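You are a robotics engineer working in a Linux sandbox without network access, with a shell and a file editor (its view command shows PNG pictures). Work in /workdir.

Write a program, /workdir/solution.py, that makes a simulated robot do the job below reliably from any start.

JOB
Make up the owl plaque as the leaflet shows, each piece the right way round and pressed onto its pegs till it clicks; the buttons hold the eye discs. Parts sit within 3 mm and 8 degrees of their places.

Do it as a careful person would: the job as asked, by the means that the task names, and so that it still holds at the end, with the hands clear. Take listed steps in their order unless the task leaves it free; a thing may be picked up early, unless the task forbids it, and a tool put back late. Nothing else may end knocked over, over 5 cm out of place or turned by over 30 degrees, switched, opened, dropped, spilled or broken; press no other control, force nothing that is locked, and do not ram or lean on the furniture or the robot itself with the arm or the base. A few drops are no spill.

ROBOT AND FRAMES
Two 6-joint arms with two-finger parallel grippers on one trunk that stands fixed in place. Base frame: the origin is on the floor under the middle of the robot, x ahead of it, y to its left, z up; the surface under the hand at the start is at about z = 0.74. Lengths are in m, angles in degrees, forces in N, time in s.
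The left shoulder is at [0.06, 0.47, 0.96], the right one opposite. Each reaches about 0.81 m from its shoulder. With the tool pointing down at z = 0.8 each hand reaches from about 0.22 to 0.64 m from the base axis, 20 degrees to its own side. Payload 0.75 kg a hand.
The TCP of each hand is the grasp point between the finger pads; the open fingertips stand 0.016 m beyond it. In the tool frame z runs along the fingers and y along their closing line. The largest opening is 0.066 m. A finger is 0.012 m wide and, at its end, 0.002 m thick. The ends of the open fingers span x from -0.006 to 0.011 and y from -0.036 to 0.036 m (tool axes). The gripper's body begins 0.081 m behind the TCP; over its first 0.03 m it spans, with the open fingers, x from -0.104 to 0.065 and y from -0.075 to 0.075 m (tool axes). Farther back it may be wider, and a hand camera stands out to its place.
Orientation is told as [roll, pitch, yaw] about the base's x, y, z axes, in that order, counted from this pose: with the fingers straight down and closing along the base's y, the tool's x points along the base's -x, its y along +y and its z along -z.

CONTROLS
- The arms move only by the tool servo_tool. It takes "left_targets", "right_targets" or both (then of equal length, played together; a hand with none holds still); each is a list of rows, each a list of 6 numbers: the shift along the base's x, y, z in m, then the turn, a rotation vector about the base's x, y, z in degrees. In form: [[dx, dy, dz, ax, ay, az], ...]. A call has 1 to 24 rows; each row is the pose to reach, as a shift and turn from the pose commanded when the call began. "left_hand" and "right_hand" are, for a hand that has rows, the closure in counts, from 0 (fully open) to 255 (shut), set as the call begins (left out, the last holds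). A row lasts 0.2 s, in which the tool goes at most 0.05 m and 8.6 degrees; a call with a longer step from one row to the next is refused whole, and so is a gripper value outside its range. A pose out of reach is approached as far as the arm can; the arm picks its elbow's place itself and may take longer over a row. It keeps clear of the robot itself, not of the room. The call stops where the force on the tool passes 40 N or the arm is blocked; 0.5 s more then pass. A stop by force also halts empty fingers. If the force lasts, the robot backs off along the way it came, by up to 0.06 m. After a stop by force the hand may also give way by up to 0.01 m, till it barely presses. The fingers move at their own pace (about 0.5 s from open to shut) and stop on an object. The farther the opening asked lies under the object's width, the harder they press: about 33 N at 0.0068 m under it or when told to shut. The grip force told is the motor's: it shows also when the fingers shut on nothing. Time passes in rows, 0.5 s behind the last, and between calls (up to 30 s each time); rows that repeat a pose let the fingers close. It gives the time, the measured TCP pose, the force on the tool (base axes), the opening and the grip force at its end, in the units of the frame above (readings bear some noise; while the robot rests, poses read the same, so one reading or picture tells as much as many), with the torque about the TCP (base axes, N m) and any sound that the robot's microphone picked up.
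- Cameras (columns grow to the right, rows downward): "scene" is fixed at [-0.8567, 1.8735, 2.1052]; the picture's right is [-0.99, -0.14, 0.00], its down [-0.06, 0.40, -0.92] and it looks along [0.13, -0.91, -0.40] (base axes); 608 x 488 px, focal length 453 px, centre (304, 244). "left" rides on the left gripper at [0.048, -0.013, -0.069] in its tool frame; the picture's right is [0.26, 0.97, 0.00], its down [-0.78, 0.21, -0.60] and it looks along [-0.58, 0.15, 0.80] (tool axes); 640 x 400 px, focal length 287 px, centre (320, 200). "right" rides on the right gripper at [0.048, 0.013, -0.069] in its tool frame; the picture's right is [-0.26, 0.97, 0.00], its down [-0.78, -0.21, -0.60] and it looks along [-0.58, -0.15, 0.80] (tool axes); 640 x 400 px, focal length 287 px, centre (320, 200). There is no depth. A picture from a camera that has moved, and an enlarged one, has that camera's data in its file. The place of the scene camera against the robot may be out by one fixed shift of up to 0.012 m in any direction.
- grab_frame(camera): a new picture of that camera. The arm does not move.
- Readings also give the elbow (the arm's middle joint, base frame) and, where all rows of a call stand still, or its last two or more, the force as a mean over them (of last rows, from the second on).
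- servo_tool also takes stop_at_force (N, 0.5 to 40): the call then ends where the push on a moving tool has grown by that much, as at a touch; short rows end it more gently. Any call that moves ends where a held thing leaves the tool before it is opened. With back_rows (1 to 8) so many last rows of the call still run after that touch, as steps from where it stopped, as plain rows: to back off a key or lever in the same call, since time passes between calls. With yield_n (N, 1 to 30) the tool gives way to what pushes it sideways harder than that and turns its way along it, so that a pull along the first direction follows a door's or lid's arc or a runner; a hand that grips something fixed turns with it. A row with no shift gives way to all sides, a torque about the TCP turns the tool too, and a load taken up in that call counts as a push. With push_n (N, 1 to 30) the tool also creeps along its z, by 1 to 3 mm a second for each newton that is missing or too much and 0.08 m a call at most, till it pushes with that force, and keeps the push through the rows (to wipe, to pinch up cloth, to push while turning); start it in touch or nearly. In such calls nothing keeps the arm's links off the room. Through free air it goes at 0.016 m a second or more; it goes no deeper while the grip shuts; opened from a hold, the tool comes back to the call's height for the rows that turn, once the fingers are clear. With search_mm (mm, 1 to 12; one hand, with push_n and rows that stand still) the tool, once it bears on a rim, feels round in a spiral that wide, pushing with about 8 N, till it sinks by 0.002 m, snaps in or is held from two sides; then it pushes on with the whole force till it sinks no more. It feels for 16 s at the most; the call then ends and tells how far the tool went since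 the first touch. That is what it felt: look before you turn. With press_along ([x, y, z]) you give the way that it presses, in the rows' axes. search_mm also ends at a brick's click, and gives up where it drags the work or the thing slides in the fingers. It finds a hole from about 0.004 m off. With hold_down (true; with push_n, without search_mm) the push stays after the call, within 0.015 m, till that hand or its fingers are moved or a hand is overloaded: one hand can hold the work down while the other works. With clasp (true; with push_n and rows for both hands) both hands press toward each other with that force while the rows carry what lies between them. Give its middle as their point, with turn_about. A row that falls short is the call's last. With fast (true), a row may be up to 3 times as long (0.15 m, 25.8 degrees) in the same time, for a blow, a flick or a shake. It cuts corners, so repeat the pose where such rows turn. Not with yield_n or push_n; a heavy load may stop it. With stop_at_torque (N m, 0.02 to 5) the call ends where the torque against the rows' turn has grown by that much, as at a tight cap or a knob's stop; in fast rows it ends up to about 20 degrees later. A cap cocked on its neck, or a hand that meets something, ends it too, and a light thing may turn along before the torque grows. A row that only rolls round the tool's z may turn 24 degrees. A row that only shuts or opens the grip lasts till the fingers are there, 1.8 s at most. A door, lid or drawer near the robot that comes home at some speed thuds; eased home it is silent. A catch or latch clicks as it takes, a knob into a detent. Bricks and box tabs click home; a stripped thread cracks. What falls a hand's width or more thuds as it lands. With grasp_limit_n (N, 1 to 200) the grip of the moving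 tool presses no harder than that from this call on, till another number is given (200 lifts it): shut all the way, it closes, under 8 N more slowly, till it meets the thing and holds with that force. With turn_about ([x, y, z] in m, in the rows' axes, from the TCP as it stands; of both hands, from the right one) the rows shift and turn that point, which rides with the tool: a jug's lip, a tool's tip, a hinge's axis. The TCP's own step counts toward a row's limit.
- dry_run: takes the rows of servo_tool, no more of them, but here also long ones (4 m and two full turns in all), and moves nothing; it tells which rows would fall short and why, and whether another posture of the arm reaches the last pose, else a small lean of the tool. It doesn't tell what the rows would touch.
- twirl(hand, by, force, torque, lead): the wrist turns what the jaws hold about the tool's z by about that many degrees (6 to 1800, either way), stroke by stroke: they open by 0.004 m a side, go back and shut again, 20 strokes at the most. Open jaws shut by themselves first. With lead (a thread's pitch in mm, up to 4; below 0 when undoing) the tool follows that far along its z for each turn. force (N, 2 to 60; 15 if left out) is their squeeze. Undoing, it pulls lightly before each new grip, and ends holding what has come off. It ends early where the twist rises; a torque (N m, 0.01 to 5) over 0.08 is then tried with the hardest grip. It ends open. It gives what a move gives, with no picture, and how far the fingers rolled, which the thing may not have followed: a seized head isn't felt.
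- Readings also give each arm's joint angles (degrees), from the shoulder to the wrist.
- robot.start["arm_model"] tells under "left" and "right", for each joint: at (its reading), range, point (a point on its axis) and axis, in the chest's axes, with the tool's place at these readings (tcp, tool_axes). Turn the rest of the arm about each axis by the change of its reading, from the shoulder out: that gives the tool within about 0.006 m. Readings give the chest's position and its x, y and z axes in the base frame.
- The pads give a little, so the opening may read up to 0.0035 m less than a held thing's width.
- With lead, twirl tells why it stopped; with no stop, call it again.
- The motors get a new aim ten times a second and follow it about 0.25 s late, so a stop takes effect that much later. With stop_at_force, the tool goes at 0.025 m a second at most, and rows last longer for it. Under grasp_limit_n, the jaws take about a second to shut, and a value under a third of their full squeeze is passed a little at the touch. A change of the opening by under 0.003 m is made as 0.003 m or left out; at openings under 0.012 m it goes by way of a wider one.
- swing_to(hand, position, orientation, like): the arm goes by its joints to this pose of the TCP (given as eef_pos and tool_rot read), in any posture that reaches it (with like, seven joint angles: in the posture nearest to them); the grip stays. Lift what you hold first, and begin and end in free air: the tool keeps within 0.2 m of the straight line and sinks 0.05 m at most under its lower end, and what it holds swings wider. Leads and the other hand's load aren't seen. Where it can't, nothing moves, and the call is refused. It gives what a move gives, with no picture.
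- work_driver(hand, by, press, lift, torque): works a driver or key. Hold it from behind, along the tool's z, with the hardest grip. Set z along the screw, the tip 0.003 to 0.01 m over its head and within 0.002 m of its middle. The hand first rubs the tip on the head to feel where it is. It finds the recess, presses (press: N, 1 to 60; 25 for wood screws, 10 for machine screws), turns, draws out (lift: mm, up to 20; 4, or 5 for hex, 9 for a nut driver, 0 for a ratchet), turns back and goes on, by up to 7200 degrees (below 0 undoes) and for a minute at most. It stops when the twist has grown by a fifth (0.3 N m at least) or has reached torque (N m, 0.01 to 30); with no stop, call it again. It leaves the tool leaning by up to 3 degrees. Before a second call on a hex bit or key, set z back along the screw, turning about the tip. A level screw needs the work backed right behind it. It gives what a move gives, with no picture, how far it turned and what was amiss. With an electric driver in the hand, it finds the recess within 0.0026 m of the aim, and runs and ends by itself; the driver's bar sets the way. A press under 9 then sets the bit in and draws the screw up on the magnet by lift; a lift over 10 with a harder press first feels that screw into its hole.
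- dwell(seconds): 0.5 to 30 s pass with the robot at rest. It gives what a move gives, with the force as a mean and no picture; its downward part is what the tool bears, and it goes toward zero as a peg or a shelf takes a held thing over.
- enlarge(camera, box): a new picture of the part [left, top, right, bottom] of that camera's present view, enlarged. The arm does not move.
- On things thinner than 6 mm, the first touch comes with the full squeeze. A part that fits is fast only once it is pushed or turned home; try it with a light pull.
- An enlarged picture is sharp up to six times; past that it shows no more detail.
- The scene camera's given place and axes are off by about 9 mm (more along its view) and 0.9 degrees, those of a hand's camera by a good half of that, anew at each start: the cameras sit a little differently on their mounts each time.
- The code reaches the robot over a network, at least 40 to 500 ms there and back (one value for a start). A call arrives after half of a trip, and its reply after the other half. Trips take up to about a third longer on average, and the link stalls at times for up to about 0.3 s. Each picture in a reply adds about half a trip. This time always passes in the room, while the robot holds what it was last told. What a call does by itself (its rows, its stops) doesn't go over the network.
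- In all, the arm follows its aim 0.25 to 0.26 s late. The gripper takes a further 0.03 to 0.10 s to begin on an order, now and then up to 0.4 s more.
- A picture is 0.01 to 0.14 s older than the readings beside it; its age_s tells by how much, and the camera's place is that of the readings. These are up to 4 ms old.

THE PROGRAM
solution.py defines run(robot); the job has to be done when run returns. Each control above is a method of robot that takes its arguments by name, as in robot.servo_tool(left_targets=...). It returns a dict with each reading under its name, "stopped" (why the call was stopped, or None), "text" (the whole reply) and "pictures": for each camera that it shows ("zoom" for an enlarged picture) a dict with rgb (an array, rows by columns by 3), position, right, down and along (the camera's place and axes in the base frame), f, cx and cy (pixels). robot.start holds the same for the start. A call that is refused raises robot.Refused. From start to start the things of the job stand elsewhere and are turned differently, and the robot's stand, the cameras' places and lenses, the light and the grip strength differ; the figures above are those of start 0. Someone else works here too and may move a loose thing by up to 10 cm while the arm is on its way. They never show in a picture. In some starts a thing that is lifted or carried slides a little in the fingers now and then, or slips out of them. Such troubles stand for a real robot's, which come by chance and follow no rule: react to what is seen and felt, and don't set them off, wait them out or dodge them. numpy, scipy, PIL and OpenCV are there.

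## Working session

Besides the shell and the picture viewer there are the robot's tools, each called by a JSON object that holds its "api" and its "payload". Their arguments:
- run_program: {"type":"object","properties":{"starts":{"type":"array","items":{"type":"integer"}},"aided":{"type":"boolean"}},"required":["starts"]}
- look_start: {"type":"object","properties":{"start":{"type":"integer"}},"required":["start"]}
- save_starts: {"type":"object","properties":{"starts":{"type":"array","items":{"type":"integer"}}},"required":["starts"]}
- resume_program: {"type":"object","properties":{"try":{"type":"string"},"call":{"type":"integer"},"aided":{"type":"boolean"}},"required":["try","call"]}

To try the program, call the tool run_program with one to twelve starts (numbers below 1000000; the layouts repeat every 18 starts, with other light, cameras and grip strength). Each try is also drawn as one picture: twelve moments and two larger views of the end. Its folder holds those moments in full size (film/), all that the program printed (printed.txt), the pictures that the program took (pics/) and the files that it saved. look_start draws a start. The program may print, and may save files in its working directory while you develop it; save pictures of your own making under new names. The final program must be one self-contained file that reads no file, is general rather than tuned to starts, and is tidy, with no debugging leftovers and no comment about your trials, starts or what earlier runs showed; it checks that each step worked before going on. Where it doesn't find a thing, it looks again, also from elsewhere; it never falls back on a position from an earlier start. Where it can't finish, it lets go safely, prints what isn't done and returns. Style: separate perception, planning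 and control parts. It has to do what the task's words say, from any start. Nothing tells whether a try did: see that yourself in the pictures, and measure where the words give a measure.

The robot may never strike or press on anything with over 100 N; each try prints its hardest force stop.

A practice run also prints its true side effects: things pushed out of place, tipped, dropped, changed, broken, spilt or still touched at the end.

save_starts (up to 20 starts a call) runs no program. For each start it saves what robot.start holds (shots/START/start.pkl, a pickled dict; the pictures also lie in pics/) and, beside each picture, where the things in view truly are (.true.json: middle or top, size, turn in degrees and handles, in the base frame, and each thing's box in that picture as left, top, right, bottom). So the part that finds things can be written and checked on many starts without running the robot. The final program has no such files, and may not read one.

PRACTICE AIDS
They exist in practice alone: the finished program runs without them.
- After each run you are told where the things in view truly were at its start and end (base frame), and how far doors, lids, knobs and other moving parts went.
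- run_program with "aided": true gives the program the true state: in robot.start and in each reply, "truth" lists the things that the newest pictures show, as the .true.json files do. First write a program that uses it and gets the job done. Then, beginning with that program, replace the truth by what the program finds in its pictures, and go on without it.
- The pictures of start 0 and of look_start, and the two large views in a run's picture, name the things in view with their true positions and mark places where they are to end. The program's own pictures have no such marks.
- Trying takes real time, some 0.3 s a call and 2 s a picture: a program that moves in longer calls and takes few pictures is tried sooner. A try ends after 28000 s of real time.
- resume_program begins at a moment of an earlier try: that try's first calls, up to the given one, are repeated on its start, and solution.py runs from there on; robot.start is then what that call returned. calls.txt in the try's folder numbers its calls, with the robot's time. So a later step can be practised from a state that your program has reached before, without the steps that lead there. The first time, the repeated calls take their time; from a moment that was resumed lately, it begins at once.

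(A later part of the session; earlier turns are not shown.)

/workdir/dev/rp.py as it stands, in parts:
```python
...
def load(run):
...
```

{"api": "run_program", "payload": {"starts": [0,2,4,1]}}

```text
start 0: the program ran to its end; ended at 362 s after 310 calls; force stops 0; side effects: owl perch is still touched; picture: runs/028_start0/film.png
truly, at the start (base frame, m): owl back board middle [0.296, 0.022, 0.753], turned -99.0 degrees; eye disc middle [0.454, 0.223, 0.745], turned -84.0 degrees; eye disc middle [0.427, -0.113, 0.745], turned 11.0 degrees; owl belly middle [0.337, 0.201, 0.745], turned -84.0 degrees; owl wing middle [0.443, 0.307, 0.745], turned -127.0 degrees; owl wing middle [0.34, -0.178, 0.745], turned 76.0 degrees; eye button middle [0.428, -0.336, 0.745], turned -80.0 degrees; eye button middle [0.326, -0.109, 0.745], turned 138.0 degrees; owl leaflet middle [0.622, 0.053, 0.873], turned -89.0 degrees
truly, at the end (base frame, m): owl back board middle [0.376, 0.034, 0.753], turned -100.0 degrees; eye disc middle [0.454, 0.223, 0.745], turned -84.0 degrees; eye disc middle [0.427, -0.113, 0.745], turned 11.0 degrees; owl perch middle [0.28, 0.053, 0.771], turned -100.0 degrees; owl belly middle [0.337, 0.201, 0.745], turned -84.0 degrees; owl beak middle [0.194, 0.171, 0.745], turned -52.0 degrees; owl wing middle [0.443, 0.307, 0.745], turned -127.0 degrees; owl wing middle [0.34, -0.178, 0.745], turned 76.0 degrees; eye button middle [0.326, -0.109, 0.745], turned 138.0 degrees; ribbon reel middle [0.338, 0.585, 0.749], turned -110.0 degrees; pink mailer right inner wall middle [0.215, 0.626, 0.741], turned to 0.0 degrees (shut 90.0, open 0.0); owl leaflet middle [0.622, 0.053, 0.873], turned -89.0 degrees; pink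 mailer right wall top middle [0.215, 0.66, 0.741], turned to 0.0 degrees (shut 90.0, open 0.0); pink mailer right back ear middle [0.304, 0.704, 0.741], turned to 0.0 degrees (shut 90.0, open 0.0); pink mailer right outer wall middle [0.215, 0.695, 0.741], turned to -0.0 degrees (shut 90.0, open 0.0); pink mailer right lid wing middle [0.395, 0.715, 0.741], turned to 0.0 degrees (shut 90.0, open 0.0)
truly, parts that move: pink mailer right inner wall turns from 90 (shut) to 0 (open) degrees: 0 at the start, 0 to 0 on the way, 0 at the end; pink mailer right wall top turns from 90 (shut) to 0 (open) degrees: 0 at the start, 0 to 0 on the way, 0 at the end; pink mailer right back ear turns from 90 (shut) to 0 (open) degrees: 0 at the start, 0 to 0 on the way, 0 at the end; pink mailer right outer wall turns from 90 (shut) to 0 (open) degrees: -0 at the start, -0 to -0 on the way, -0 at the end; pink mailer right lid wing turns from 90 (shut) to 0 (open) degrees: 0 at the start, 0 to 0 on the way, 0 at the end; pink mailer right front ear turns from 90 (shut) to 0 (open) degrees: -0 at the start, -0 to -0 on the way, -0 at the end; pink mailer back wall turns from 90 (shut) to 0 (open) degrees: -0 at the start, -0 to -0 on the way, -0 at the end
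0.98 tipz 25.2
PECK 17 OUT True True F [-2.5 -5.1 15. ] board moved [ 0.55  2.87 -0.15] seen [1.84 2.15 6.64 0.32 0.52 0.06]
    0.1 1.2 z11.0 y-0.1 | 0.7 0.3 z8.8 y-0.2 | 1.0 1.9 z7.5 y0.1 | 1.1 1.8 z7.5 y0.1 | 1.0 1.9 z7.5 y0.0 | 1.2 3.0 z7.8 y-0.1 | 1.8 4.6 z7.9 y-0.0 | 1.9 5.0 z7.8 y-0.0
[269] held True [-0.47  0.2  -7.    2.34 12.49  0.57] 
[269] board True (0.3694 0.0351 0.7400 yaw -9.9 tilt 0.0) seen 0.32 agr 0.98 tipz 31.1
[278] held True [-0.53  0.15 -7.17  2.21 13.27  0.58] 
[278] board True (0.3706 0.0376 0.7400 yaw -10.3 tilt 0.0) seen 0.31 agr 0.99 tipz 25.3
PECK 18 OUT True True F [-1.  -3.9 11.8] board moved [ 0.76  2.62 -0.35] seen [ 1.15 -0.69  6.67  0.41 -0.44  0.3 ]
    0.0 -0.6 z11.4 y0.0 | 0.0 -0.3 z9.9 y0.0 | -0.2 -0.5 z7.4 y0.1 | 0.3 -0.4 z7.0 y0.1 | 0.4 0.4 z6.9 y0.1 | 1.0 3.0 z6.8 y-0.1 | 1.0 3.0 z6.8 y-0.0 | 1.0 3.0 z6.8 y0.0
[280] held True [-0.55  0.21 -7.07  2.48 13.05  0.57] 
[280] board True (0.3702 0.0376 0.7400 yaw -10.3 tilt 0.0) seen 0.32 agr 0.87 tipz 31.1
[286] held True [-0.3   0.1  -7.25  2.08 12.23  0.75] 
[286] board True (0.3702 0.0374 0.7400 yaw -10.2 tilt 0.0) seen 0.23 agr 0.84 tipz 21.5
PECK 19 IN  True True F [0.4 0.3 2.8] board moved [ 0.13 -0.2   0.04] seen [ 0.38  0.48  2.78  0.97 -0.37  0.  ]
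    0.9 0.2 z11.6 y0.1 | 0.1 1.7 z10.4 y0.1 | -0.5 1.6 z7.4 y0.2 | 0.4 1.4 z6.3 y-0.1 | -0.2 0.6 z3.1 y-0.1
[288] held True [-0.42  0.22 -7.05  2.51 12.27  0.69] 
[288] board True (0.3691 0.0346 0.7400 yaw -9.8 tilt 0.0) seen 0.32 agr 0.99 tipz 31.9
[297] held True [-0.52  0.14 -7.18  2.13 13.16  0.61] 
[297] board True (0.3710 0.0384 0.7400 yaw -10.2 tilt 0.0) seen 0.31 agr 0.87 tipz 24.9
PECK 20 OUT True True F [-2.3 -2.3 13. ] board moved [ 1.27  3.98 -0.37] seen [-1.35  0.9   6.24  0.43 -0.48  0.29]
    -0.6 0.1 z10.1 y-0.0 | -1.3 0.2 z9.3 y0.5 | -2.1 -0.3 z7.1 y-0.0 | -2.3 0.7 z7.0 y0.2 | -2.0 1.7 z6.8 y0.1 | -1.9 2.3 z6.7 y0.1 | -1.2 5.1 z6.9 y0.0 | -1.0 5.8 z6.9 y0.0
[299] held True [-0.5   0.18 -7.08  2.26 12.69  0.62] 
[299] board True (0.3711 0.0379 0.7400 yaw -10.1 tilt 0.0) seen 0.31 agr 0.83 tipz 29.6
[309] held True [-0.42  0.09 -7.25  1.97 12.71  0.71] 
[309] board True (0.3714 0.0377 0.7400 yaw -10.0 tilt 0.0) seen 0.20 agr 0.77 tipz 20.2
PECK 21 IN  True True F [-4.4 -8.4  3.3] board moved [ 0.27 -0.11  0.11] seen [ 0.27  1.15  1.42  0.46 -0.4   0.02]
    0.8 -1.7 z9.8 y-0.4 | 1.3 0.5 z11.2 y-0.4 | 0.3 1.3 z10.1 y0.2 | 0.1 -0.1 z7.0 y-0.1 | 0.1 1.0 z5.6 y-0.0 | -0.0 1.3 z4.0 y0.1 | -0.1 1.2 z1.7 y0.1

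start 2: the program ran to its end; ended at 340 s after 306 calls; force stops 0; side effects: owl perch is still touched; picture: runs/028_start2/film.png
truly, at the start (base frame, m): owl back board middle [0.339, -0.013, 0.753], turned 80.0 degrees; eye disc middle [0.464, 0.265, 0.745], turned -163.0 degrees; eye disc middle [0.517, -0.161, 0.745], turned 105.0 degrees; owl perch middle [0.373, -0.247, 0.745], turned -121.0 degrees; owl belly middle [0.449, 0.152, 0.745], turned -166.0 degrees; owl beak middle [0.33, 0.166, 0.745], turned 173.0 degrees; owl wing middle [0.551, 0.213, 0.745], turned 177.0 degrees; owl wing middle [0.357, -0.349, 0.745], turned -82.0 degrees; eye button middle [0.644, -0.285, 0.745], turned -162.0 degrees; owl leaflet middle [0.682, -0.03, 0.873], turned -90.0 degrees; bead box middle [0.238, 0.485, 0.749], turned -82.0 degrees; ribbon reel middle [0.388, 0.535, 0.749], turned -110.0 degrees
truly, at the end (base frame, m): owl back board middle [0.355, -0.007, 0.753], turned 82.0 degrees; eye disc middle [0.464, 0.265, 0.745], turned -163.0 degrees; eye disc middle [0.517, -0.161, 0.745], turned 105.0 degrees; owl perch middle [0.452, -0.021, 0.765], turned 82.0 degrees; owl belly middle [0.449, 0.152, 0.745], turned -166.0 degrees; owl wing middle [0.551, 0.213, 0.745], turned 177.0 degrees; owl wing middle [0.357, -0.349, 0.745], turned -82.0 degrees; eye button middle [0.543, -0.047, 0.745], turned -133.0 degrees; owl leaflet middle [0.682, -0.03, 0.873], turned -90.0 degrees; bead box middle [0.238, 0.485, 0.749], turned -82.0 degrees; ribbon reel middle [0.388, 0.535, 0.749], turned -110.0 degrees; pink mailer right inner wall middle [0.266, 0.576, 0.741], turned to 0.0 degrees (shut 90.0, open 0.0); pink mailer right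 wall top middle [0.266, 0.61, 0.741], turned to 0.0 degrees (shut 90.0, open 0.0); pink mailer right outer wall middle [0.266, 0.645, 0.741], turned to -0.0 degrees (shut 90.0, open 0.0); pink mailer right back ear middle [0.355, 0.654, 0.741], turned to 0.0 degrees (shut 90.0, open 0.0); pink mailer right front ear middle [0.176, 0.654, 0.741], turned to -0.0 degrees (shut 90.0, open 0.0)
truly, parts that move: pink mailer right inner wall turns from 90 (shut) to 0 (open) degrees: 0 at the start, 0 to 0 on the way, 0 at the end; pink mailer right wall top turns from 90 (shut) to 0 (open) degrees: 0 at the start, 0 to 0 on the way, 0 at the end; pink mailer right outer wall turns from 90 (shut) to 0 (open) degrees: -0 at the start, -0 to -0 on the way, -0 at the end; pink mailer right back ear turns from 90 (shut) to 0 (open) degrees: 0 at the start, 0 to 0 on the way, 0 at the end; pink mailer right front ear turns from 90 (shut) to 0 (open) degrees: -0 at the start, -0 to -0 on the way, -0 at the end; pink mailer right lid wing turns from 90 (shut) to 0 (open) degrees: 0 at the start, 0 to 0 on the way, 0 at the end
y0.1 | 0.7 0.4 z9.2 y0.1 | 0.8 -1.0 z9.1 y0.0 | -0.2 -0.6 z7.5 y-0.1 | -0.6 0.4 z6.0 y-0.2 | -1.0 -0.3 z6.0 y0.1 | -1.2 -0.9 z5.9 y0.2 | -1.3 -1.1 z5.8 y0.2
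[261] held True [-1.14  0.52  0.05  1.43  3.08  0.06] 
[261] board True (0.3529 -0.0170 0.7400 yaw 170.0 tilt 0.0) seen 0.15 agr 0.86 tipz 23.8
[271] held True [-1.13  0.56  0.1   1.61  3.1  -0.06] 
[271] board True (0.3546 -0.0151 0.7400 yaw 170.4 tilt 0.0) seen 0.13 agr 0.70 tipz 18.7
PECK 18 OUT True True F [-0.8 -0.9 11. ] board moved [-1.42 -2.21  0.39] seen [-1.91 -1.56  6.8  -0.93  0.37 -0.53]
    -0.3 -1.2 z11.4 y0.1 | -0.9 -1.4 z10.5 y-0.0 | -1.7 -2.3 z10.2 y-0.2 | -0.2 -2.4 z8.1 y-0.1 | -0.3 -1.9 z6.3 y0.0 | -0.9 -2.3 z6.1 y0.1 | -2.0 -4.0 z6.2 y-0.0 | -2.3 -4.3 z6.2 y-0.0
[273] held True [-1.12  0.55  0.09  1.58  3.05 -0.05] 
[273] board True (0.3543 -0.0159 0.7400 yaw 170.2 tilt 0.0) seen 0.14 agr 0.95 tipz 22.9
[282] held True [-1.14  0.56  0.1   1.64  3.09 -0.04] 
[282] board True (0.3544 -0.0151 0.7400 yaw 170.2 tilt 0.0) seen 0.10 agr 0.96 tipz 18.8
PECK 19 OUT True True F [-8.6 -9.9  9.8] board moved [ 0.06 -0.8  -0.02] seen [-3.1  -2.6   6.84 -0.79  0.44  0.12]
    -0.1 -0.2 z12.0 y-0.1 | -0.1 -2.1 z12.6 y-0.0 | -1.5 -2.4 z10.7 y0.1 | -0.4 -0.9 z6.5 y0.2 | -1.7 -2.7 z6.9 y0.1 | -1.7 -2.8 z6.1 y0.1 | -1.7 -2.8 z6.0 y0.1 | -1.9 -3.1 z5.9 y0.1
[284] held True [-1.14  0.52  0.09  1.46  3.11  0.01] 
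[284] board True (0.3541 -0.0155 0.7400 yaw 170.3 tilt 0.0) seen 0.14 agr 0.78 tipz 25.6
[294] held True [-1.16  0.55  0.12  1.56  3.13  0.01] 
[294] board True (0.3558 -0.0139 0.7400 yaw 170.5 tilt 0.0) seen 0.14 agr 0.70 tipz 18.5
PECK 20 OUT True True F [-6.5 -7.7 12.6] board moved [-1.35 -1.8   0.2 ] seen [-1.91 -0.6   6.62 -0.73  0.24 -0.04]
    0.5 -0.5 z10.8 y0.1 | -1.5 -1.2 z9.9 y-0.2 | -1.5 -0.9 z7.5 y0.2 | -1.3 -0.4 z6.2 y0.2 | -1.6 -0.9 z6.1 y0.2 | -1.6 -0.9 z5.9 y0.2 | -1.6 -1.4 z5.7 y0.2 | -2.1 -2.5 z5.6 y0.1
[296] held True [-1.15  0.54  0.11  1.56  3.08  0.01] 
[296] board True (0.3558 -0.0140 0.7400 yaw 170.4 tilt 0.0) seen 0.14 agr 1.00 tipz 23.2
[305] held True [-1.15  0.56  0.12  1.58  3.07 -0.01] 
[305] board True (0.3574 -0.0130 0.7400 yaw 170.9 tilt 0.0) seen 0.13 agr 0.75 tipz 18.5
PECK 21 OUT True True F [-1.3 -2.8 10.4] board moved [-1.45 -1.25  0.43] seen [-1.48 -1.65  6.59 -0.79  0.45 -0.33]
    0.1 -0.9 z10.5 y-0.2 | -0.7 -1.7 z9.2 y0.1 | -0.1 -0.8 z8.0 y0.2 | -0.8 -1.6 z6.3 y0.1 | -0.7 -1.6 z6.4 y0.1 | -1.4 -2.8 z6.1 y0.1 | -1.5 -2.9 z6.1 y0.0 | -1.8 -3.4 z6.1 y0.0

start 4: the program ran to its end; ended at 380 s after 294 calls; force stops 0; side effects: owl perch is still touched; picture: runs/028_start4/film.png
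truly, at the start (base frame, m): owl back board middle [0.399, 0.045, 0.753], turned -101.0 degrees; eye disc middle [0.567, -0.091, 0.745], turned -1.0 degrees; eye disc middle [0.483, -0.145, 0.745], turned -6.0 degrees; owl perch middle [0.649, -0.251, 0.745], turned 24.0 degrees; owl belly middle [0.351, 0.193, 0.745], turned 77.0 degrees; owl beak middle [0.544, 0.228, 0.745], turned -170.0 degrees; owl wing middle [0.455, 0.222, 0.745], turned 5.0 degrees; owl wing middle [0.422, -0.183, 0.745], turned -7.0 degrees; eye button middle [0.301, -0.277, 0.745], turned -48.0 degrees; eye button middle [0.527, -0.223, 0.745], turned -40.0 degrees; owl leaflet middle [0.719, 0.068, 0.873], turned -94.0 degrees
truly, at the end (base frame, m): owl back board middle [0.408, 0.061, 0.753], turned -104.0 degrees; eye disc middle [0.567, -0.091, 0.745], turned -1.0 degrees; owl perch middle [0.31, 0.084, 0.765], turned 75.0 degrees; owl belly middle [0.351, 0.193, 0.745], turned 77.0 degrees; owl wing middle [0.455, 0.222, 0.745], turned 5.0 degrees; bead box middle [0.288, 0.535, 0.749], turned -82.0 degrees; pink mailer right inner wall middle [0.316, 0.626, 0.741], turned to 0.0 degrees (shut 90.0, open 0.0); ribbon reel middle [0.438, 0.585, 0.749], turned -110.0 degrees; pink mailer right wall top middle [0.316, 0.66, 0.741], turned to 0.0 degrees (shut 90.0, open 0.0); pink mailer right outer wall middle [0.316, 0.695, 0.741], turned to -0.0 degrees (shut 90.0, open 0.0); pink mailer right front ear middle [0.226, 0.704, 0.741], turned to -0.0 degrees (shut 90.0, open 0.0); pink mailer right back ear middle [0.405, 0.704, 0.741], turned to 0.0 degrees (shut 90.0, open 0.0); owl leaflet middle [0.719, 0.068, 0.873], turned -94.0 degrees; pink mailer right lid wing middle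 [0.496, 0.715, 0.741], turned to 0.0 degrees (shut 90.0, open 0.0); pink mailer middle [0.316, 0.82, 0.741], turned -90.0 degrees
truly, parts that move: pink mailer right inner wall turns from 90 (shut) to 0 (open) degrees: 0 at the start, 0 to 0 on the way, 0 at the end; pink mailer right wall top turns from 90 (shut) to 0 (open) degrees: 0 at the start, 0 to 0 on the way, 0 at the end; pink mailer right outer wall turns from 90 (shut) to 0 (open) degrees: -0 at the start, -0 to -0 on the way, -0 at the end; pink mailer right front ear turns from 90 (shut) to 0 (open) degrees: -0 at the start, -0 to -0 on the way, -0 at the end; pink mailer right back ear turns from 90 (shut) to 0 (open) degrees: 0 at the start, 0 to 0 on the way, 0 at the end; pink mailer right lid wing turns from 90 (shut) to 0 (open) degrees: 0 at the start, 0 to 0 on the way, 0 at the end
 -0.11  0.21]
    0.0 -0.2 z10.9 y0.0 | 0.1 0.8 z10.2 y0.2 | 0.7 0.7 z9.0 y-0.1 | 0.1 -0.1 z6.3 y-0.1 | 0.3 0.1 z5.8 y0.1 | 0.3 -0.4 z2.0 y0.0
[247] held True [ 0.51  0.04  0.43 -0.5  -9.34  0.12] 
[247] board True (0.3916 0.0584 0.7400 yaw -10.9 tilt 0.0) seen 0.20 agr 0.87 tipz 24.9
[257] held True [  0.59   0.06   0.51  -0.49 -10.34   0.06] 
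[257] board True (0.3935 0.0610 0.7400 yaw -11.5 tilt 0.0) seen 0.11 agr 0.81 tipz 18.5
PECK 18 OUT True True F [-5.5 -9.2 11.5] board moved [ 1.39  2.88 -0.58] seen [-2.85 -0.13  6.64 -0.02 -0.32  0.63]
    -0.8 -0.7 z10.3 y0.1 | -1.8 -0.3 z8.1 y0.1 | -2.2 -1.5 z6.7 y0.3 | -2.2 -1.4 z6.7 y0.3 | -1.7 -0.1 z6.6 y0.3 | -1.6 0.3 z6.4 y0.2 | -0.7 2.0 z6.3 y0.2 | -0.6 3.3 z6.4 y0.2
[259] held True [  0.57   0.04   0.48  -0.61 -10.35   0.09] 
[259] board True (0.3941 0.0618 0.7400 yaw -11.6 tilt 0.0) seen 0.26 agr 0.89 tipz 26.9
[270] held True [  0.6    0.05   0.52  -0.76 -11.31   0.13] 
[270] board True (0.3950 0.0629 0.7400 yaw -12.0 tilt 0.0) seen 0.11 agr 0.75 tipz 18.5
PECK 19 OUT True True F [-4.6 -9.  14.3] board moved [ 0.68  1.31 -0.34] seen [-1.17  3.38  6.65  0.07  0.12  0.06]
    -0.8 -0.8 z8.6 y0.1 | -0.8 0.2 z7.3 y-0.1 | -0.2 2.2 z7.4 y-0.0 | -0.4 2.1 z6.7 y-0.0 | -0.2 2.4 z6.5 y-0.0 | -0.1 3.1 z6.5 y-0.1 | 0.0 3.5 z6.5 y-0.2 | 0.4 4.7 z6.6 y-0.3
[272] held True [  0.62   0.04   0.54  -0.81 -11.35   0.13] 
[272] board True (0.3950 0.0632 0.7400 yaw -12.0 tilt 0.0) seen 0.26 agr 0.88 tipz 25.9
[281] held True [  0.68   0.05   0.61  -0.83 -12.59   0.13] 
[281] board True (0.3970 0.0647 0.7400 yaw -12.8 tilt 0.0) seen 0.21 agr 0.81 tipz 18.4
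PECK 20 OUT True True F [ -5.4 -10.7  11. ] board moved [ 1.69  1.87 -0.87] seen [-2.7   1.57  6.5   0.12 -0.32  0.74]
    0.2 -0.3 z11.5 y-0.3 | -2.2 -0.2 z9.2 y0.0 | -1.2 0.8 z9.1 y0.1 | -2.0 0.5 z6.7 y0.3 | -2.0 0.5 z6.7 y0.2 | -0.6 3.5 z6.5 y-0.3 | -0.4 4.1 z6.3 y-0.3 | -0.1 4.5 z6.3 y-0.1
[283] held True [  0.6    0.06   0.53  -1.07 -12.56   0.14] 
[283] board True (0.3967 0.0648 0.7400 yaw -12.6 tilt 0.0) seen 0.21 agr 0.80 tipz 21.1
[293] held True [  0.77   0.06   0.7   -0.85 -13.42   0.2 ] 
[293] board True (0.3983 0.0664 0.7400 yaw -13.6 tilt 0.0) seen 0.23 agr 0.82 tipz 18.3
PECK 21 OUT True True F [-1.4 -4.   9.3] board moved [ 1.2   1.97 -0.96] seen [-2.01  0.38  6.45  0.17 -0.53  0.95]
    -0.7 -1.4 z10.5 y0.2 | -0.3 -1.1 z9.0 y0.2 | -0.5 -0.6 z8.5 y-0.1 | -0.7 -1.0 z6.1 y-0.1 | -0.2 -0.6 z6.1 y0.1 | 0.2 1.8 z5.9 y-0.1 | 0.6 3.3 z6.2 y0.0 | 0.6 3.3 z6.0 y0.0

start 1: the program ran to its end; ended at 374 s after 320 calls; force stops 0; side effects: owl perch is still touched; picture: runs/028_start1/film.png
truly, at the start (base frame, m): owl back board middle [0.323, 0.164, 0.753], turned 71.0 degrees; eye disc middle [0.311, 0.374, 0.745], turned 169.0 degrees; eye disc middle [0.33, -0.052, 0.745], turned 157.0 degrees; owl perch middle [0.252, -0.238, 0.745], turned 155.0 degrees; owl beak middle [0.487, 0.159, 0.745], turned 35.0 degrees; owl wing middle [0.469, 0.361, 0.745], turned 103.0 degrees; owl wing middle [0.382, -0.215, 0.745], turned -136.0 degrees; eye button middle [0.541, -0.208, 0.745], turned -35.0 degrees; eye button middle [0.406, 0.021, 0.745], turned -129.0 degrees; owl leaflet middle [0.632, 0.052, 0.873], turned -90.0 degrees
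truly, at the end (base frame, m): owl back board middle [0.325, 0.155, 0.753], turned 73.0 degrees; eye disc middle [0.311, 0.374, 0.745], turned 169.0 degrees; eye disc middle [0.33, -0.052, 0.745], turned 157.0 degrees; owl perch middle [0.411, 0.135, 0.769], turned -107.0 degrees; owl belly middle [0.234, -0.092, 0.745], turned -146.0 degrees; owl beak middle [0.487, 0.159, 0.745], turned 35.0 degrees; owl wing middle [0.469, 0.361, 0.745], turned 103.0 degrees; owl wing middle [0.382, -0.215, 0.745], turned -136.0 degrees; eye button middle [0.541, -0.208, 0.745], turned -35.0 degrees; eye button middle [0.406, 0.021, 0.745], turned -129.0 degrees; owl leaflet middle [0.632, 0.052, 0.873], turned -90.0 degrees; brass reel pin middle [0.383, -0.729, 0.777], turned 90.0 degrees; large cotton reel middle [0.303, -0.745, 0.761], turned 90.0 degrees; large cotton reel middle [0.218, -0.75, 0.761], turned 90.0 degrees; brass reel pin middle [0.383, -0.763, 0.777], turned 90.0 degrees; brass reel pin middle [0.383, -0.797, 0.777], turned 90.0 degrees
truly, parts that move: pink mailer right inner wall turns from 90 (shut) to 0 (open) degrees: 0 at the start, 0 to 0 on the way, 0 at the end; pink mailer right wall top turns from 90 (shut) to 0 (open) degrees: 0 at the start, 0 to 0 on the way, 0 at the end; pink mailer right back ear turns from 90 (shut) to 0 (open) degrees: 0 at the start, 0 to 0 on the way, 0 at the end; pink mailer right outer wall turns from 90 (shut) to 0 (open) degrees: -0 at the start, -0 to -0 on the way, -0 at the end; pink mailer right lid wing turns from 90 (shut) to 0 (open) degrees: 0 at the start, 0 to 0 on the way, 0 at the end; pink mailer right front ear turns from 90 (shut) to 0 (open) degrees: -0 at the start, -0 to -0 on the way, -0 at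 the end
46  0.14  0.31 -0.16 -0.98 -0.47] 
[267] board False (0.3250 0.1598 0.7400 yaw 163.1 tilt 0.0)  tipz 13.2
PECK 17 IN  False False F [-0.9  0.9  4.1] board moved [0. 0. 0.] seen [-0.34 -0.64  3.12  0.1   0.57  0.04]
    -1.0 -0.9 z10.7 y-0.0 | 0.4 -2.9 z7.7 y0.1 | -0.4 -1.4 z7.4 y0.1 | 0.1 -0.8 z5.5 y0.1 | -0.0 -0.9 z3.2 y0.1
[269] held True [ 0.33 -0.03  0.5  -0.87 -0.83 -0.38] 
[269] board True (0.3240 0.1604 0.7400 yaw 163.4 tilt 0.0) seen 0.06 agr 0.94 tipz 23.9
[281] held True [ 0.42  0.11  0.39 -0.3  -0.85 -0.43] 
[281] board False (0.3240 0.1604 0.7400 yaw 163.4 tilt 0.0)  tipz 16.0
PECK 18 OUT True False F [ 0.7  0.9 18.4] board moved [0. 0. 0.] seen [-5.11  0.24  6.    0.48  1.68  0.02]
    -0.7 -2.6 z10.3 y0.3 | -1.7 -2.5 z9.2 y0.1 | -2.7 -1.3 z8.4 y0.1 | -1.9 -1.5 z6.6 y0.1 | -2.0 -1.5 z6.5 y-0.1 | -2.8 -1.1 z6.2 y-0.1 | -3.5 -0.8 z6.1 y-0.0 | -4.9 -0.4 z6.2 y0.1
[283] held True [ 0.35 -0.01  0.52 -0.79 -0.84 -0.35] 
[283] board False (0.3240 0.1604 0.7400 yaw 163.4 tilt 0.0)  tipz 24.0
[293] held True [ 0.49  0.12  0.39 -0.08 -1.24 -0.48] 
[293] board False (0.3240 0.1604 0.7400 yaw 163.4 tilt 0.0)  tipz 16.0
PECK 19 OUT False False F [-4.5  4.8 17.6] board moved [0. 0. 0.] seen [-2.7   0.88  5.93  0.53  1.39 -0.15]
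    0.5 0.1 z9.9 y-0.1 | -0.2 -0.4 z8.7 y0.3 | -0.0 -0.5 z7.3 y0.1 | -0.3 -0.3 z6.3 y-0.1 | -0.6 -0.3 z6.1 y-0.2 | -0.6 -0.4 z6.1 y-0.1 | -0.9 -0.2 z6.1 y0.0 | -2.3 0.5 z6.2 y0.0
[295] held True [ 0.4  -0.    0.52 -0.64 -1.1  -0.42] 
[295] board False (0.3240 0.1604 0.7400 yaw 163.4 tilt 0.0)  tipz 24.6
[307] held True [ 0.46  0.12  0.47 -0.19 -1.25 -0.49] 
[307] board False (0.3240 0.1604 0.7400 yaw 163.4 tilt 0.0)  tipz 16.2
PECK 20 OUT False False F [-0.8  0.7 18.7] board moved [0. 0. 0.] seen [-4.15  1.15  6.21  0.51  1.36 -0.01]
    -1.7 -1.4 z10.5 y0.0 | -1.0 -1.5 z8.6 y0.1 | -0.4 -1.1 z6.9 y0.2 | -1.1 -0.5 z6.6 y0.0 | -3.0 0.3 z6.3 y0.1 | -3.1 0.4 z6.2 y0.0 | -3.4 0.4 z6.2 y0.1 | -3.8 0.8 z6.2 y0.1
[309] held True [ 0.39  0.03  0.59 -0.66 -1.24 -0.41] 
[309] board False (0.3240 0.1604 0.7400 yaw 163.4 tilt 0.0)  tipz 24.2
[319] held True [ 0.47  0.12  0.52 -0.18 -1.38 -0.44] 
[319] board False (0.3240 0.1604 0.7400 yaw 163.4 tilt 0.0)  tipz 15.8
PECK 21 OUT False False F [-1.   1.2 17.4] board moved [0. 0. 0.] seen [-4.37  1.05  5.93  0.51  1.47  0.08]
    -0.6 -0.7 z11.2 y-0.0 | 0.1 -1.2 z8.1 y0.0 | -0.4 -1.0 z6.8 y0.0 | -1.0 -0.7 z6.5 y0.0 | -1.5 -0.6 z6.3 y0.1 | -2.7 -0.2 z6.3 y0.1 | -4.0 0.4 z6.2 y0.1 | -4.3 0.5 z6.1 y0.1
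```

```bash
cd /workdir; cat > /tmp/pk.py <<'E'
import pickle,glob,numpy as np,sys
np.set_printoptions(precision=1,suppress=True,linewidth=200)
for d in sorted(glob.glob('/workdir/runs/0%s_*'%sys.argv[1])):
    data=pickle.load(open(d+'/pecks.pkl','rb')); print(d, 'in', sum(t[0][-1][2]<3.5 for t in data),'of',len(data))
    rows=[]
    for trace,seen,F in data:
        tr=np.array(trace); k=np.argmax(tr[:,2]<7.3) if (tr[:,2]<7.3).any() else len(tr)-1
        rows.append((tr[-1,2]<3.5,'before %5.1f %5.1f z%4.1f  contact %5.1f %5.1f z%4.1f tilt %4.1f %4.1f yaw %4.1f  end %5.1f %5.1f z%4.1f  seen %5.1f %5.1f z%4.1f yaw %4.1f'%(*tr[max(k-1,0),:3],*tr[k,:6],*tr[-1,:3],*seen[:3],seen[5])))
    for ok,s in sorted(rows,key=lambda r:-int(r[0])): print('  IN ' if ok else '  out',s)
E
python /tmp/pk.py 28; grep -E "MOVE|Trying" runs/028*/printed.txt
```

```text
/workdir/runs/028_start0 in 12 of 22
  IN  before  -1.0  -0.8 z 7.7  contact  -0.9  -0.1 z 6.5 tilt -0.0  0.1 yaw -0.0  end  -0.3   0.8 z 2.8  seen   0.5   0.3 z 2.6 yaw  0.1
  IN  before   0.7   0.8 z 7.5  contact   0.3   2.0 z 2.9 tilt  0.2  0.0 yaw -0.2  end   0.3   2.0 z 2.9  seen   0.3   0.1 z 2.7 yaw  0.4
  IN  before  -0.4   1.0 z 7.9  contact  -0.2   0.9 z 5.9 tilt  0.2 -0.0 yaw  0.1  end   1.0   2.1 z 2.0  seen   0.5  -0.4 z 2.0 yaw  0.0
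  IN  before  -0.0   0.2 z 8.6  contact  -0.2   0.8 z 5.9 tilt  0.1  0.0 yaw  0.0  end  -0.2   0.3 z 2.3  seen   0.4  -0.1 z 2.3 yaw  0.1
  IN  before  -0.4   0.5 z 7.7  contact  -0.5   0.9 z 5.9 tilt  0.3 -0.2 yaw  0.2  end  -0.7   0.8 z 3.5  seen   0.2  -0.1 z 3.7 yaw -0.0
  IN  before  -0.3   1.1 z 8.7  contact  -0.5   0.4 z 5.7 tilt  0.1  0.1 yaw -0.2  end  -0.7   0.6 z 2.6  seen   0.2  -0.1 z 2.7 yaw -0.1
  IN  before  -0.1   1.5 z 7.9  contact  -0.0   1.4 z 6.4 tilt  0.4 -0.0 yaw -0.1  end  -0.1   1.4 z 2.3  seen   0.4  -0.3 z 2.2 yaw  0.1
  IN  before   0.4   0.4 z 7.3  contact   0.1   0.2 z 4.3 tilt -0.2  0.1 yaw -0.0  end  -0.1  -0.1 z 2.5  seen   0.3  -0.4 z 2.3 yaw -0.0
  IN  before   0.2   1.1 z 8.6  contact  -0.3   1.1 z 5.2 tilt  0.3 -0.0 yaw -0.1  end  -0.3   0.7 z 2.9  seen   0.2  -0.4 z 2.9 yaw -0.1
  IN  before  -0.1   1.7 z 9.3  contact  -0.0   0.6 z 6.5 tilt  0.2  0.0 yaw -0.1  end   0.1   1.7 z 2.5  seen   0.1  -0.4 z 2.5 yaw  0.4
  IN  before  -0.5   1.6 z 7.4  contact   0.4   1.4 z 6.3 tilt  0.4  0.1 yaw -0.1  end  -0.2   0.6 z 3.1  seen   0.4   0.5 z 2.8 yaw  0.0
  IN  before   0.3   1.3 z10.1  contact   0.1  -0.1 z 7.0 tilt  0.3  0.0 yaw -0.1  end  -0.1   1.2 z 1.7  seen   0.3   1.1 z 1.4 yaw  0.0
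  out before   1.7   2.0 z 7.5  contact   1.8   3.2 z 7.6 tilt  0.8 -0.1 yaw -0.2  end   1.8   3.2 z 7.6  seen   2.3  -0.7 z 7.3 yaw -0.1
  out before   0.8  -1.2 z 9.0  contact   1.1  -0.6 z 7.2 tilt -0.1 -0.0 yaw -0.1  end   1.9   4.0 z 7.3  seen   2.1  -0.0 z 7.1 yaw  0.0
  out before   2.2   3.9 z 7.3  contact   2.7   5.2 z 7.4 tilt  1.4 -0.3 yaw -0.1  end   2.7   5.2 z 7.4  seen   2.7   1.4 z 7.2 yaw -0.0
  out before   0.6   3.4 z 7.6  contact   0.6   3.6 z 7.5 tilt  0.9 -0.1 yaw -0.0  end   0.6   3.6 z 7.5  seen   0.9   1.6 z 7.4 yaw  0.3
  out before  -2.0   1.6 z 7.6  contact  -1.4   2.5 z 7.6 tilt  0.8 -0.2 yaw -0.1  end  -1.4   2.5 z 7.6  seen  -1.7  -1.3 z 7.4 yaw  0.2
  out before   1.8   3.1 z 7.7  contact   1.9   3.5 z 7.7 tilt  1.1 -0.3 yaw -0.1  end   1.9   3.5 z 7.7  seen   2.0  -0.5 z 7.5 yaw  0.2
  out before   0.6   4.8 z 7.9  contact   0.7   5.6 z 7.8 tilt  1.1 -0.2 yaw -0.2  end   0.7   5.6 z 7.8  seen   0.2   1.8 z 7.6 yaw  0.3
  out before   1.8   4.6 z 7.9  contact   1.9   5.0 z 7.8 tilt  1.3 -0.3 yaw -0.0  end   1.9   5.0 z 7.8  seen   1.8   2.2 z 6.6 yaw  0.1
  out before  -0.2  -0.5 z 7.4  contact   0.3  -0.4 z 7.0 tilt  0.1 -0.3 yaw  0.1  end   1.0   3.0 z 6.8  seen   1.2  -0.7 z 6.7 yaw  0.3
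  out before  -1.3   0.2 z 9.3  contact  -2.1  -0.3 z 7.1 tilt -0.1 -0.1 yaw -0.0  end  -1.0   5.8 z 6.9  seen  -1.4   0.9 z 6.2 yaw  0.3
/workdir/runs/028_start1 in 9 of 22
  IN  before   0.4   0.7 z 8.3  contact   0.3  -0.8 z 6.8 tilt -0.1 -0.1 yaw -0.1  end   0.9   0.2 z 1.5  seen   0.4   0.5 z 1.3 yaw -0.1
  IN  before  -1.0   0.7 z 9.5  contact   0.7   0.7 z 5.9 tilt  0.1 -0.1 yaw -0.4  end  -0.1   0.1 z 2.1  seen  -1.0   0.6 z 1.7 yaw -0.4
  IN  before   0.2  -0.2 z 8.6  contact   0.7  -0.2 z 7.3 tilt -0.0 -0.1 yaw  0.1  end   0.3  -0.1 z 1.7  seen   0.1   0.1 z 1.2 yaw  0.0
  IN  before  -0.9  -1.2 z 8.5  contact  -0.9  -1.1 z 7.1 tilt -0.0  0.1 yaw  0.0  end  -1.5   0.5 z 2.8  seen  -1.7   0.7 z 2.2 yaw -0.1
  IN  before  -1.0  -0.5 z 8.6  contact  -1.0  -0.1 z 7.2 tilt  0.3  0.3 yaw  0.2  end  -0.6   0.1 z 1.8  seen  -0.9   0.4 z 1.6 yaw -0.2
  IN  before  -0.9   0.1 z 7.7  contact  -0.8   0.0 z 6.4 tilt  0.1  0.2 yaw -0.1  end  -0.2   0.0 z 2.3  seen  -0.6  -0.1 z 1.3 yaw -0.2
  IN  before  -0.2  -0.2 z10.3  contact  -0.8   1.4 z 7.0 tilt  0.2  0.3 yaw -0.1  end   0.2   0.9 z 2.0  seen  -0.1   1.1 z 1.4 yaw  0.0
  IN  before   0.2   1.2 z 7.4  contact  -0.0   0.9 z 6.1 tilt -0.1  0.1 yaw  0.5  end  -2.2   1.1 z 1.0  seen  -2.4   1.6 z 1.0 yaw  0.0
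  IN  before  -0.4  -1.4 z 7.4  contact   0.1  -0.8 z 5.5 tilt -0.1 -0.1 yaw  0.1  end  -0.0  -0.9 z 3.2  seen  -0.3  -0.6 z 3.1 yaw  0.0
  out before  -1.3  -0.3 z 7.5  contact  -1.9  -0.0 z 6.4 tilt  0.1  0.4 yaw  0.1  end  -3.1   0.3 z 6.4  seen  -3.3   0.7 z 6.5 yaw -0.2
  out before  -1.4   1.1 z 9.4  contact   0.3  -0.6 z 7.0 tilt -0.2 -0.0 yaw -0.1  end  -4.6   1.6 z 6.4  seen  -4.7   1.7 z 6.4 yaw -0.2
  out before  -0.8   0.5 z 8.6  contact  -1.2   0.7 z 6.7 tilt  0.1  0.2 yaw  0.1  end  -2.6   1.2 z 6.3  seen  -3.1   1.5 z 6.7 yaw -0.2
  out before  -1.9   0.7 z 8.4  contact  -2.8   1.5 z 6.7 tilt  0.2  0.4 yaw  0.0  end  -3.7   1.9 z 6.4  seen  -3.9   2.2 z 6.6 yaw  0.1
  out before   1.1  -1.9 z 7.7  contact   0.2  -1.9 z 6.7 tilt -0.0  0.2 yaw -0.2  end  -3.5   0.4 z 6.3  seen  -3.6   1.0 z 6.3 yaw -0.0
  out before  -0.9  -0.9 z 8.7  contact  -0.9  -1.9 z 7.2 tilt -0.1  0.1 yaw  0.0  end  -3.8  -0.0 z 6.4  seen  -4.4   0.3 z 6.2 yaw -0.3
  out before  -0.8  -0.6 z 8.4  contact  -1.0  -0.5 z 6.7 tilt  0.0  0.0 yaw -0.1  end  -3.1   0.4 z 6.5  seen  -3.5   0.6 z 6.2 yaw -0.1
  out before  -1.4   1.1 z 8.2  contact  -0.7   1.0 z 6.0 tilt  0.1  0.2 yaw -0.0  end  -2.7   1.9 z 5.2  seen  -3.0   2.2 z 5.1 yaw -0.2
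  out before  -0.0  -1.4 z 8.1  contact   0.6  -1.0 z 6.6 tilt  0.2  0.1 yaw  0.2  end  -1.9   0.1 z 6.1  seen  -1.5   0.6 z 2.7 yaw -0.1
  out before  -2.7  -1.3 z 8.4  contact  -1.9  -1.5 z 6.6 tilt  0.1  0.5 yaw  0.1  end  -4.9  -0.4 z 6.2  seen  -5.1   0.2 z 6.0 yaw  0.0
  out before  -0.0  -0.5 z 7.3  contact  -0.3  -0.3 z 6.3 tilt  0.1  0.0 yaw -0.1  end  -2.3   0.5 z 6.2  seen  -2.7   0.9 z 5.9 yaw -0.1
  out before  -1.0  -1.5 z 8.6  contact  -0.4  -1.1 z 6.9 tilt -0.1 -0.0 yaw  0.2  end  -3.8   0.8 z 6.2  seen  -4.1   1.2 z 6.2 yaw -0.0
  out before   0.1  -1.2 z 8.1  contact  -0.4  -1.0 z 6.8 tilt -0.0 -0.1 yaw  0.0  end  -4.3   0.5 z 6.1  seen  -4.4   1.1 z 5.9 yaw  0.1
/workdir/runs/028_start2 in 5 of 22
  IN  before   0.4   0.0 z 8.0  contact   0.9   1.0 z 5.9 tilt  0.2 -0.2 yaw  0.0  end   1.0   0.7 z 2.3  seen   0.6   0.4 z 2.7 yaw  0.2
  IN  before   0.9  -1.9 z 9.4  contact   1.1  -0.3 z 6.7 tilt -0.0 -0.1 yaw  0.0  end   0.7  -0.1 z 2.1  seen   0.1  -0.2 z 2.4 yaw  0.2
  IN  before  -0.4  -0.9 z 7.5  contact   0.6   0.2 z 4.7 tilt  0.2 -0.1 yaw  0.2  end  -0.4  -1.7 z 2.9  seen   0.2  -0.2 z 3.3 yaw -0.3
  IN  before  -0.1  -1.4 z 9.4  contact   0.4  -0.2 z 6.5 tilt -0.2 -0.0 yaw  0.0  end  -1.0  -1.5 z 1.9  seen   0.0  -0.4 z 2.2 yaw -0.0
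  IN  before   0.7   0.4 z 8.0  contact   0.9   0.4 z 5.7 tilt -0.1  0.1 yaw -0.0  end   0.8  -0.6 z 2.9  seen   0.1  -0.3 z 3.4 yaw  0.0
  out before   0.0  -1.4 z 8.9  contact  -0.2  -1.1 z 6.7 tilt -0.4  0.2 yaw -0.1  end  -1.1  -2.7 z 6.5  seen  -1.5  -0.9 z 6.9 yaw -0.4
  out before  -1.3  -0.3 z 8.3  contact  -1.4  -0.3 z 6.6 tilt -0.3  0.1 yaw -0.1  end  -2.7  -2.9 z 5.9  seen  -2.8  -0.2 z 6.9 yaw -0.6
  out before  -0.8  -1.2 z 8.3  contact  -0.6  -1.2 z 7.2 tilt -0.4  0.3 yaw  0.0  end  -1.5  -2.4 z 6.4  seen  -1.5  -0.8 z 6.9 yaw -0.3
  out before  -1.4  -0.7 z 8.9  contact  -1.8  -1.2 z 7.1 tilt -0.4  0.5 yaw  0.1  end  -2.0  -1.6 z 6.3  seen  -3.0  -0.8 z 7.0 yaw -0.1
  out before  -0.6  -0.5 z 7.5  contact  -0.7  -1.0 z 6.5 tilt -0.1  0.3 yaw -0.1  end  -1.3  -2.4 z 6.1  seen  -1.9  -0.6 z 6.9 yaw -0.4
  out before  -0.3  -1.0 z 7.6  contact  -0.5  -1.1 z 5.9 tilt -0.3 -0.1 yaw  0.1  end  -1.8  -3.3 z 5.8  seen  -2.2  -1.0 z 6.9 yaw -0.5
  out before  -0.4  -2.7 z 8.7  contact  -1.2  -1.8 z 6.3 tilt -0.5  0.3 yaw  0.1  end  -1.7  -2.7 z 5.6  seen  -2.3  -2.2 z 6.9 yaw -0.1
  out before  -3.4  -2.1 z 8.5  contact  -3.0  -1.7 z 6.8 tilt -0.2  0.2 yaw -0.1  end  -3.4  -3.2 z 6.5  seen  -3.8  -1.3 z 6.9 yaw -0.6
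  out before  -0.6  -0.2 z 8.2  contact  -0.1   0.2 z 7.0 tilt  0.0 -0.1 yaw -0.1  end  -2.0  -2.4 z 6.1  seen  -0.9   0.2 z 6.7 yaw -0.2
  out before  -0.3   0.4 z 7.5  contact  -1.1  -0.6 z 6.2 tilt -0.2  0.1 yaw -0.0  end  -2.1  -2.0 z 5.9  seen  -2.7  -1.3 z 6.8 yaw -0.2
  out before   0.8  -2.1 z 8.4  contact   0.9  -2.4 z 6.4 tilt -0.5  0.2 yaw -0.0  end  -1.0  -5.3 z 5.7  seen  -0.6  -2.2 z 6.7 yaw -0.5
  out before  -1.1   1.9 z 7.6  contact  -0.4   1.4 z 6.5 tilt -0.0 -0.2 yaw  0.0  end  -1.8  -1.0 z 5.9  seen  -2.0   0.7 z 6.7 yaw -0.1
  out before  -0.2  -0.6 z 7.5  contact  -0.6   0.4 z 6.0 tilt -0.1  0.1 yaw -0.2  end  -1.3  -1.1 z 5.8  seen  -1.8   0.6 z 6.7 yaw -0.2
  out before  -0.2  -2.4 z 8.1  contact  -0.3  -1.9 z 6.3 tilt -0.3 -0.1 yaw  0.0  end  -2.3  -4.3 z 6.2  seen  -1.9  -1.6 z 6.8 yaw -0.5
  out before  -1.5  -2.4 z10.7  contact  -0.4  -0.9 z 6.5 tilt -0.2  0.2 yaw  0.2  end  -1.9  -3.1 z 5.9  seen  -3.1  -2.6 z 6.8 yaw  0.1
  out before  -1.5  -0.9 z 7.5  contact  -1.3  -0.4 z 6.2 tilt -0.1 -0.0 yaw  0.2  end  -2.1  -2.5 z 5.6  seen  -1.9  -0.6 z 6.6 yaw -0.0
  out before  -0.1  -0.8 z 8.0  contact  -0.8  -1.6 z 6.3 tilt -0.4  0.3 yaw  0.1  end  -1.8  -3.4 z 6.1  seen  -1.5  -1.7 z 6.6 yaw -0.3
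/workdir/runs/028_start4 in 8 of 22
  IN  before   0.2   0.4 z 8.5  contact   1.9   2.3 z 5.4 tilt  0.5 -0.2 yaw -0.0  end   1.0  -1.0 z 2.5  seen  -0.2  -0.6 z 3.1 yaw -0.3
  IN  before  -0.1  -0.3 z 7.3  contact   0.6  -0.3 z 4.9 tilt  0.1 -0.3 yaw -0.0  end   0.8  -0.3 z 2.1  seen   0.2  -0.0 z 2.2 yaw  0.2
  IN  before   0.2  -1.2 z 8.8  contact   0.8  -0.1 z 6.4 tilt -0.1 -0.2 yaw  0.1  end   0.6   1.7 z 2.3  seen  -0.2  -0.2 z 1.9 yaw  0.2
  IN  before   1.4   0.5 z10.5  contact   0.7  -0.9 z 6.7 tilt -0.3 -0.0 yaw  0.0  end   0.5  -0.2 z 1.9  seen  -0.3   0.0 z 2.3 yaw  0.1
  IN  before   0.8   1.3 z 7.5  contact   0.7   0.7 z 5.2 tilt  0.0  0.1 yaw -0.0  end   1.3   1.1 z 1.9  seen   0.3   0.6 z 1.8 yaw  0.2
  IN  before  -0.7   1.1 z10.5  contact   0.7  -0.4 z 5.8 tilt -0.2 -0.1 yaw -0.1  end   1.5  -0.8 z 3.2  seen   0.3   0.3 z 3.2 yaw -0.3
  IN  before   1.8   0.5 z 9.3  contact   1.8  -0.2 z 6.4 tilt  0.2 -0.1 yaw  0.0  end   1.4   0.2 z 1.7  seen   0.0  -0.2 z 2.2 yaw  0.5
  IN  before   0.7   0.7 z 9.0  contact   0.1  -0.1 z 6.3 tilt  0.1  0.0 yaw -0.1  end   0.3  -0.4 z 2.0  seen  -0.3  -0.2 z 2.3 yaw  0.2
  out before   2.1   0.7 z 7.4  contact   2.5   1.7 z 6.7 tilt  0.6 -0.3 yaw -0.0  end   2.6   5.0 z 6.8  seen   1.3   2.2 z 7.3 yaw  0.4
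  out before   1.3   1.5 z 7.3  contact   1.6   3.1 z 6.8 tilt  0.9 -0.3 yaw -0.2  end   1.9   3.5 z 6.8  seen   0.3   2.6 z 7.3 yaw  0.3
  out before  -0.6   0.3 z11.4  contact  -0.7  -1.1 z 6.8 tilt -0.2  0.1 yaw -0.1  end   0.3   3.5 z 6.7  seen  -1.2   0.6 z 6.8 yaw  0.0
  out before  -0.2   1.3 z 7.8  contact  -0.4   2.2 z 6.9 tilt  0.5 -0.2 yaw -0.0  end   0.2   3.2 z 6.6  seen  -0.8   3.2 z 6.7 yaw -0.2
  out before   0.8   1.3 z 7.4  contact   0.9   1.5 z 6.7 tilt  0.5 -0.1 yaw -0.4  end   1.4   3.1 z 6.3  seen  -0.0   2.9 z 6.7 yaw  0.0
  out before  -0.3   1.1 z 8.2  contact   0.4   2.5 z 7.1 tilt  0.8 -0.4 yaw -0.1  end   0.8   4.3 z 5.9  seen  -0.5   3.6 z 6.6 yaw -0.0
  out before   0.3   1.2 z 8.0  contact   0.6   1.5 z 6.6 tilt  0.6 -0.1 yaw  0.1  end   0.9   2.9 z 6.1  seen  -0.2   2.3 z 6.6 yaw  0.1
  out before  -3.1  -0.0 z 8.5  contact  -2.6  -0.0 z 6.7 tilt  0.2  0.0 yaw  0.0  end  -2.0   2.9 z 6.2  seen  -3.8   1.4 z 6.2 yaw  0.9
  out before  -1.4  -2.5 z 7.0  contact  -1.4  -2.5 z 7.0 tilt -0.5  0.1 yaw -0.1  end   0.6   4.1 z 6.0  seen  -1.3   0.8 z 6.6 yaw -0.1
  out before  -0.3   2.5 z 8.6  contact  -0.2   3.0 z 6.9 tilt  0.4 -0.2 yaw  0.2  end   0.5   5.0 z 6.2  seen  -0.7   4.3 z 6.8 yaw -0.1
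  out before  -1.8  -0.3 z 8.1  contact  -2.2  -1.5 z 6.7 tilt  0.1  0.2 yaw  0.3  end  -0.6   3.3 z 6.4  seen  -2.9  -0.1 z 6.6 yaw  0.6
  out before  -0.2   2.2 z 7.4  contact  -0.4   2.1 z 6.7 tilt  0.4  0.1 yaw -0.0  end   0.4   4.7 z 6.6  seen  -1.2   3.4 z 6.6 yaw  0.1
  out before  -1.2   0.8 z 9.1  contact  -2.0   0.5 z 6.7 tilt  0.5 -0.1 yaw  0.3  end  -0.1   4.5 z 6.3  seen  -2.7   1.6 z 6.5 yaw  0.7
  out before  -0.5  -0.6 z 8.5  contact  -0.7  -1.0 z 6.1 tilt  0.1  0.2 yaw -0.1  end   0.6   3.3 z 6.0  seen  -2.0   0.4 z 6.5 yaw  1.0
runs/028_start0/printed.txt:[58] === MOVE perch right tilt -8 rock 9.0 cost 1.55  clock None
runs/028_start1/printed.txt:[26] === MOVE perch right tilt 8 rock 0.0 cost 2.37 RELAY (0.3200 0.0200 0.7400 yaw -150.0 tilt 0.0) clock None
runs/028_start1/printed.txt:[47] === MOVE perch left tilt 0 rock 0.0 cost 0.07  clock 104.4
runs/028_start2/printed.txt:[38] === MOVE perch right tilt 8 rock 0.0 cost 0.35  clock None
runs/028_start4/printed.txt:[32] === MOVE perch right tilt -16 rock 0.0 cost 2.37  clock None
```

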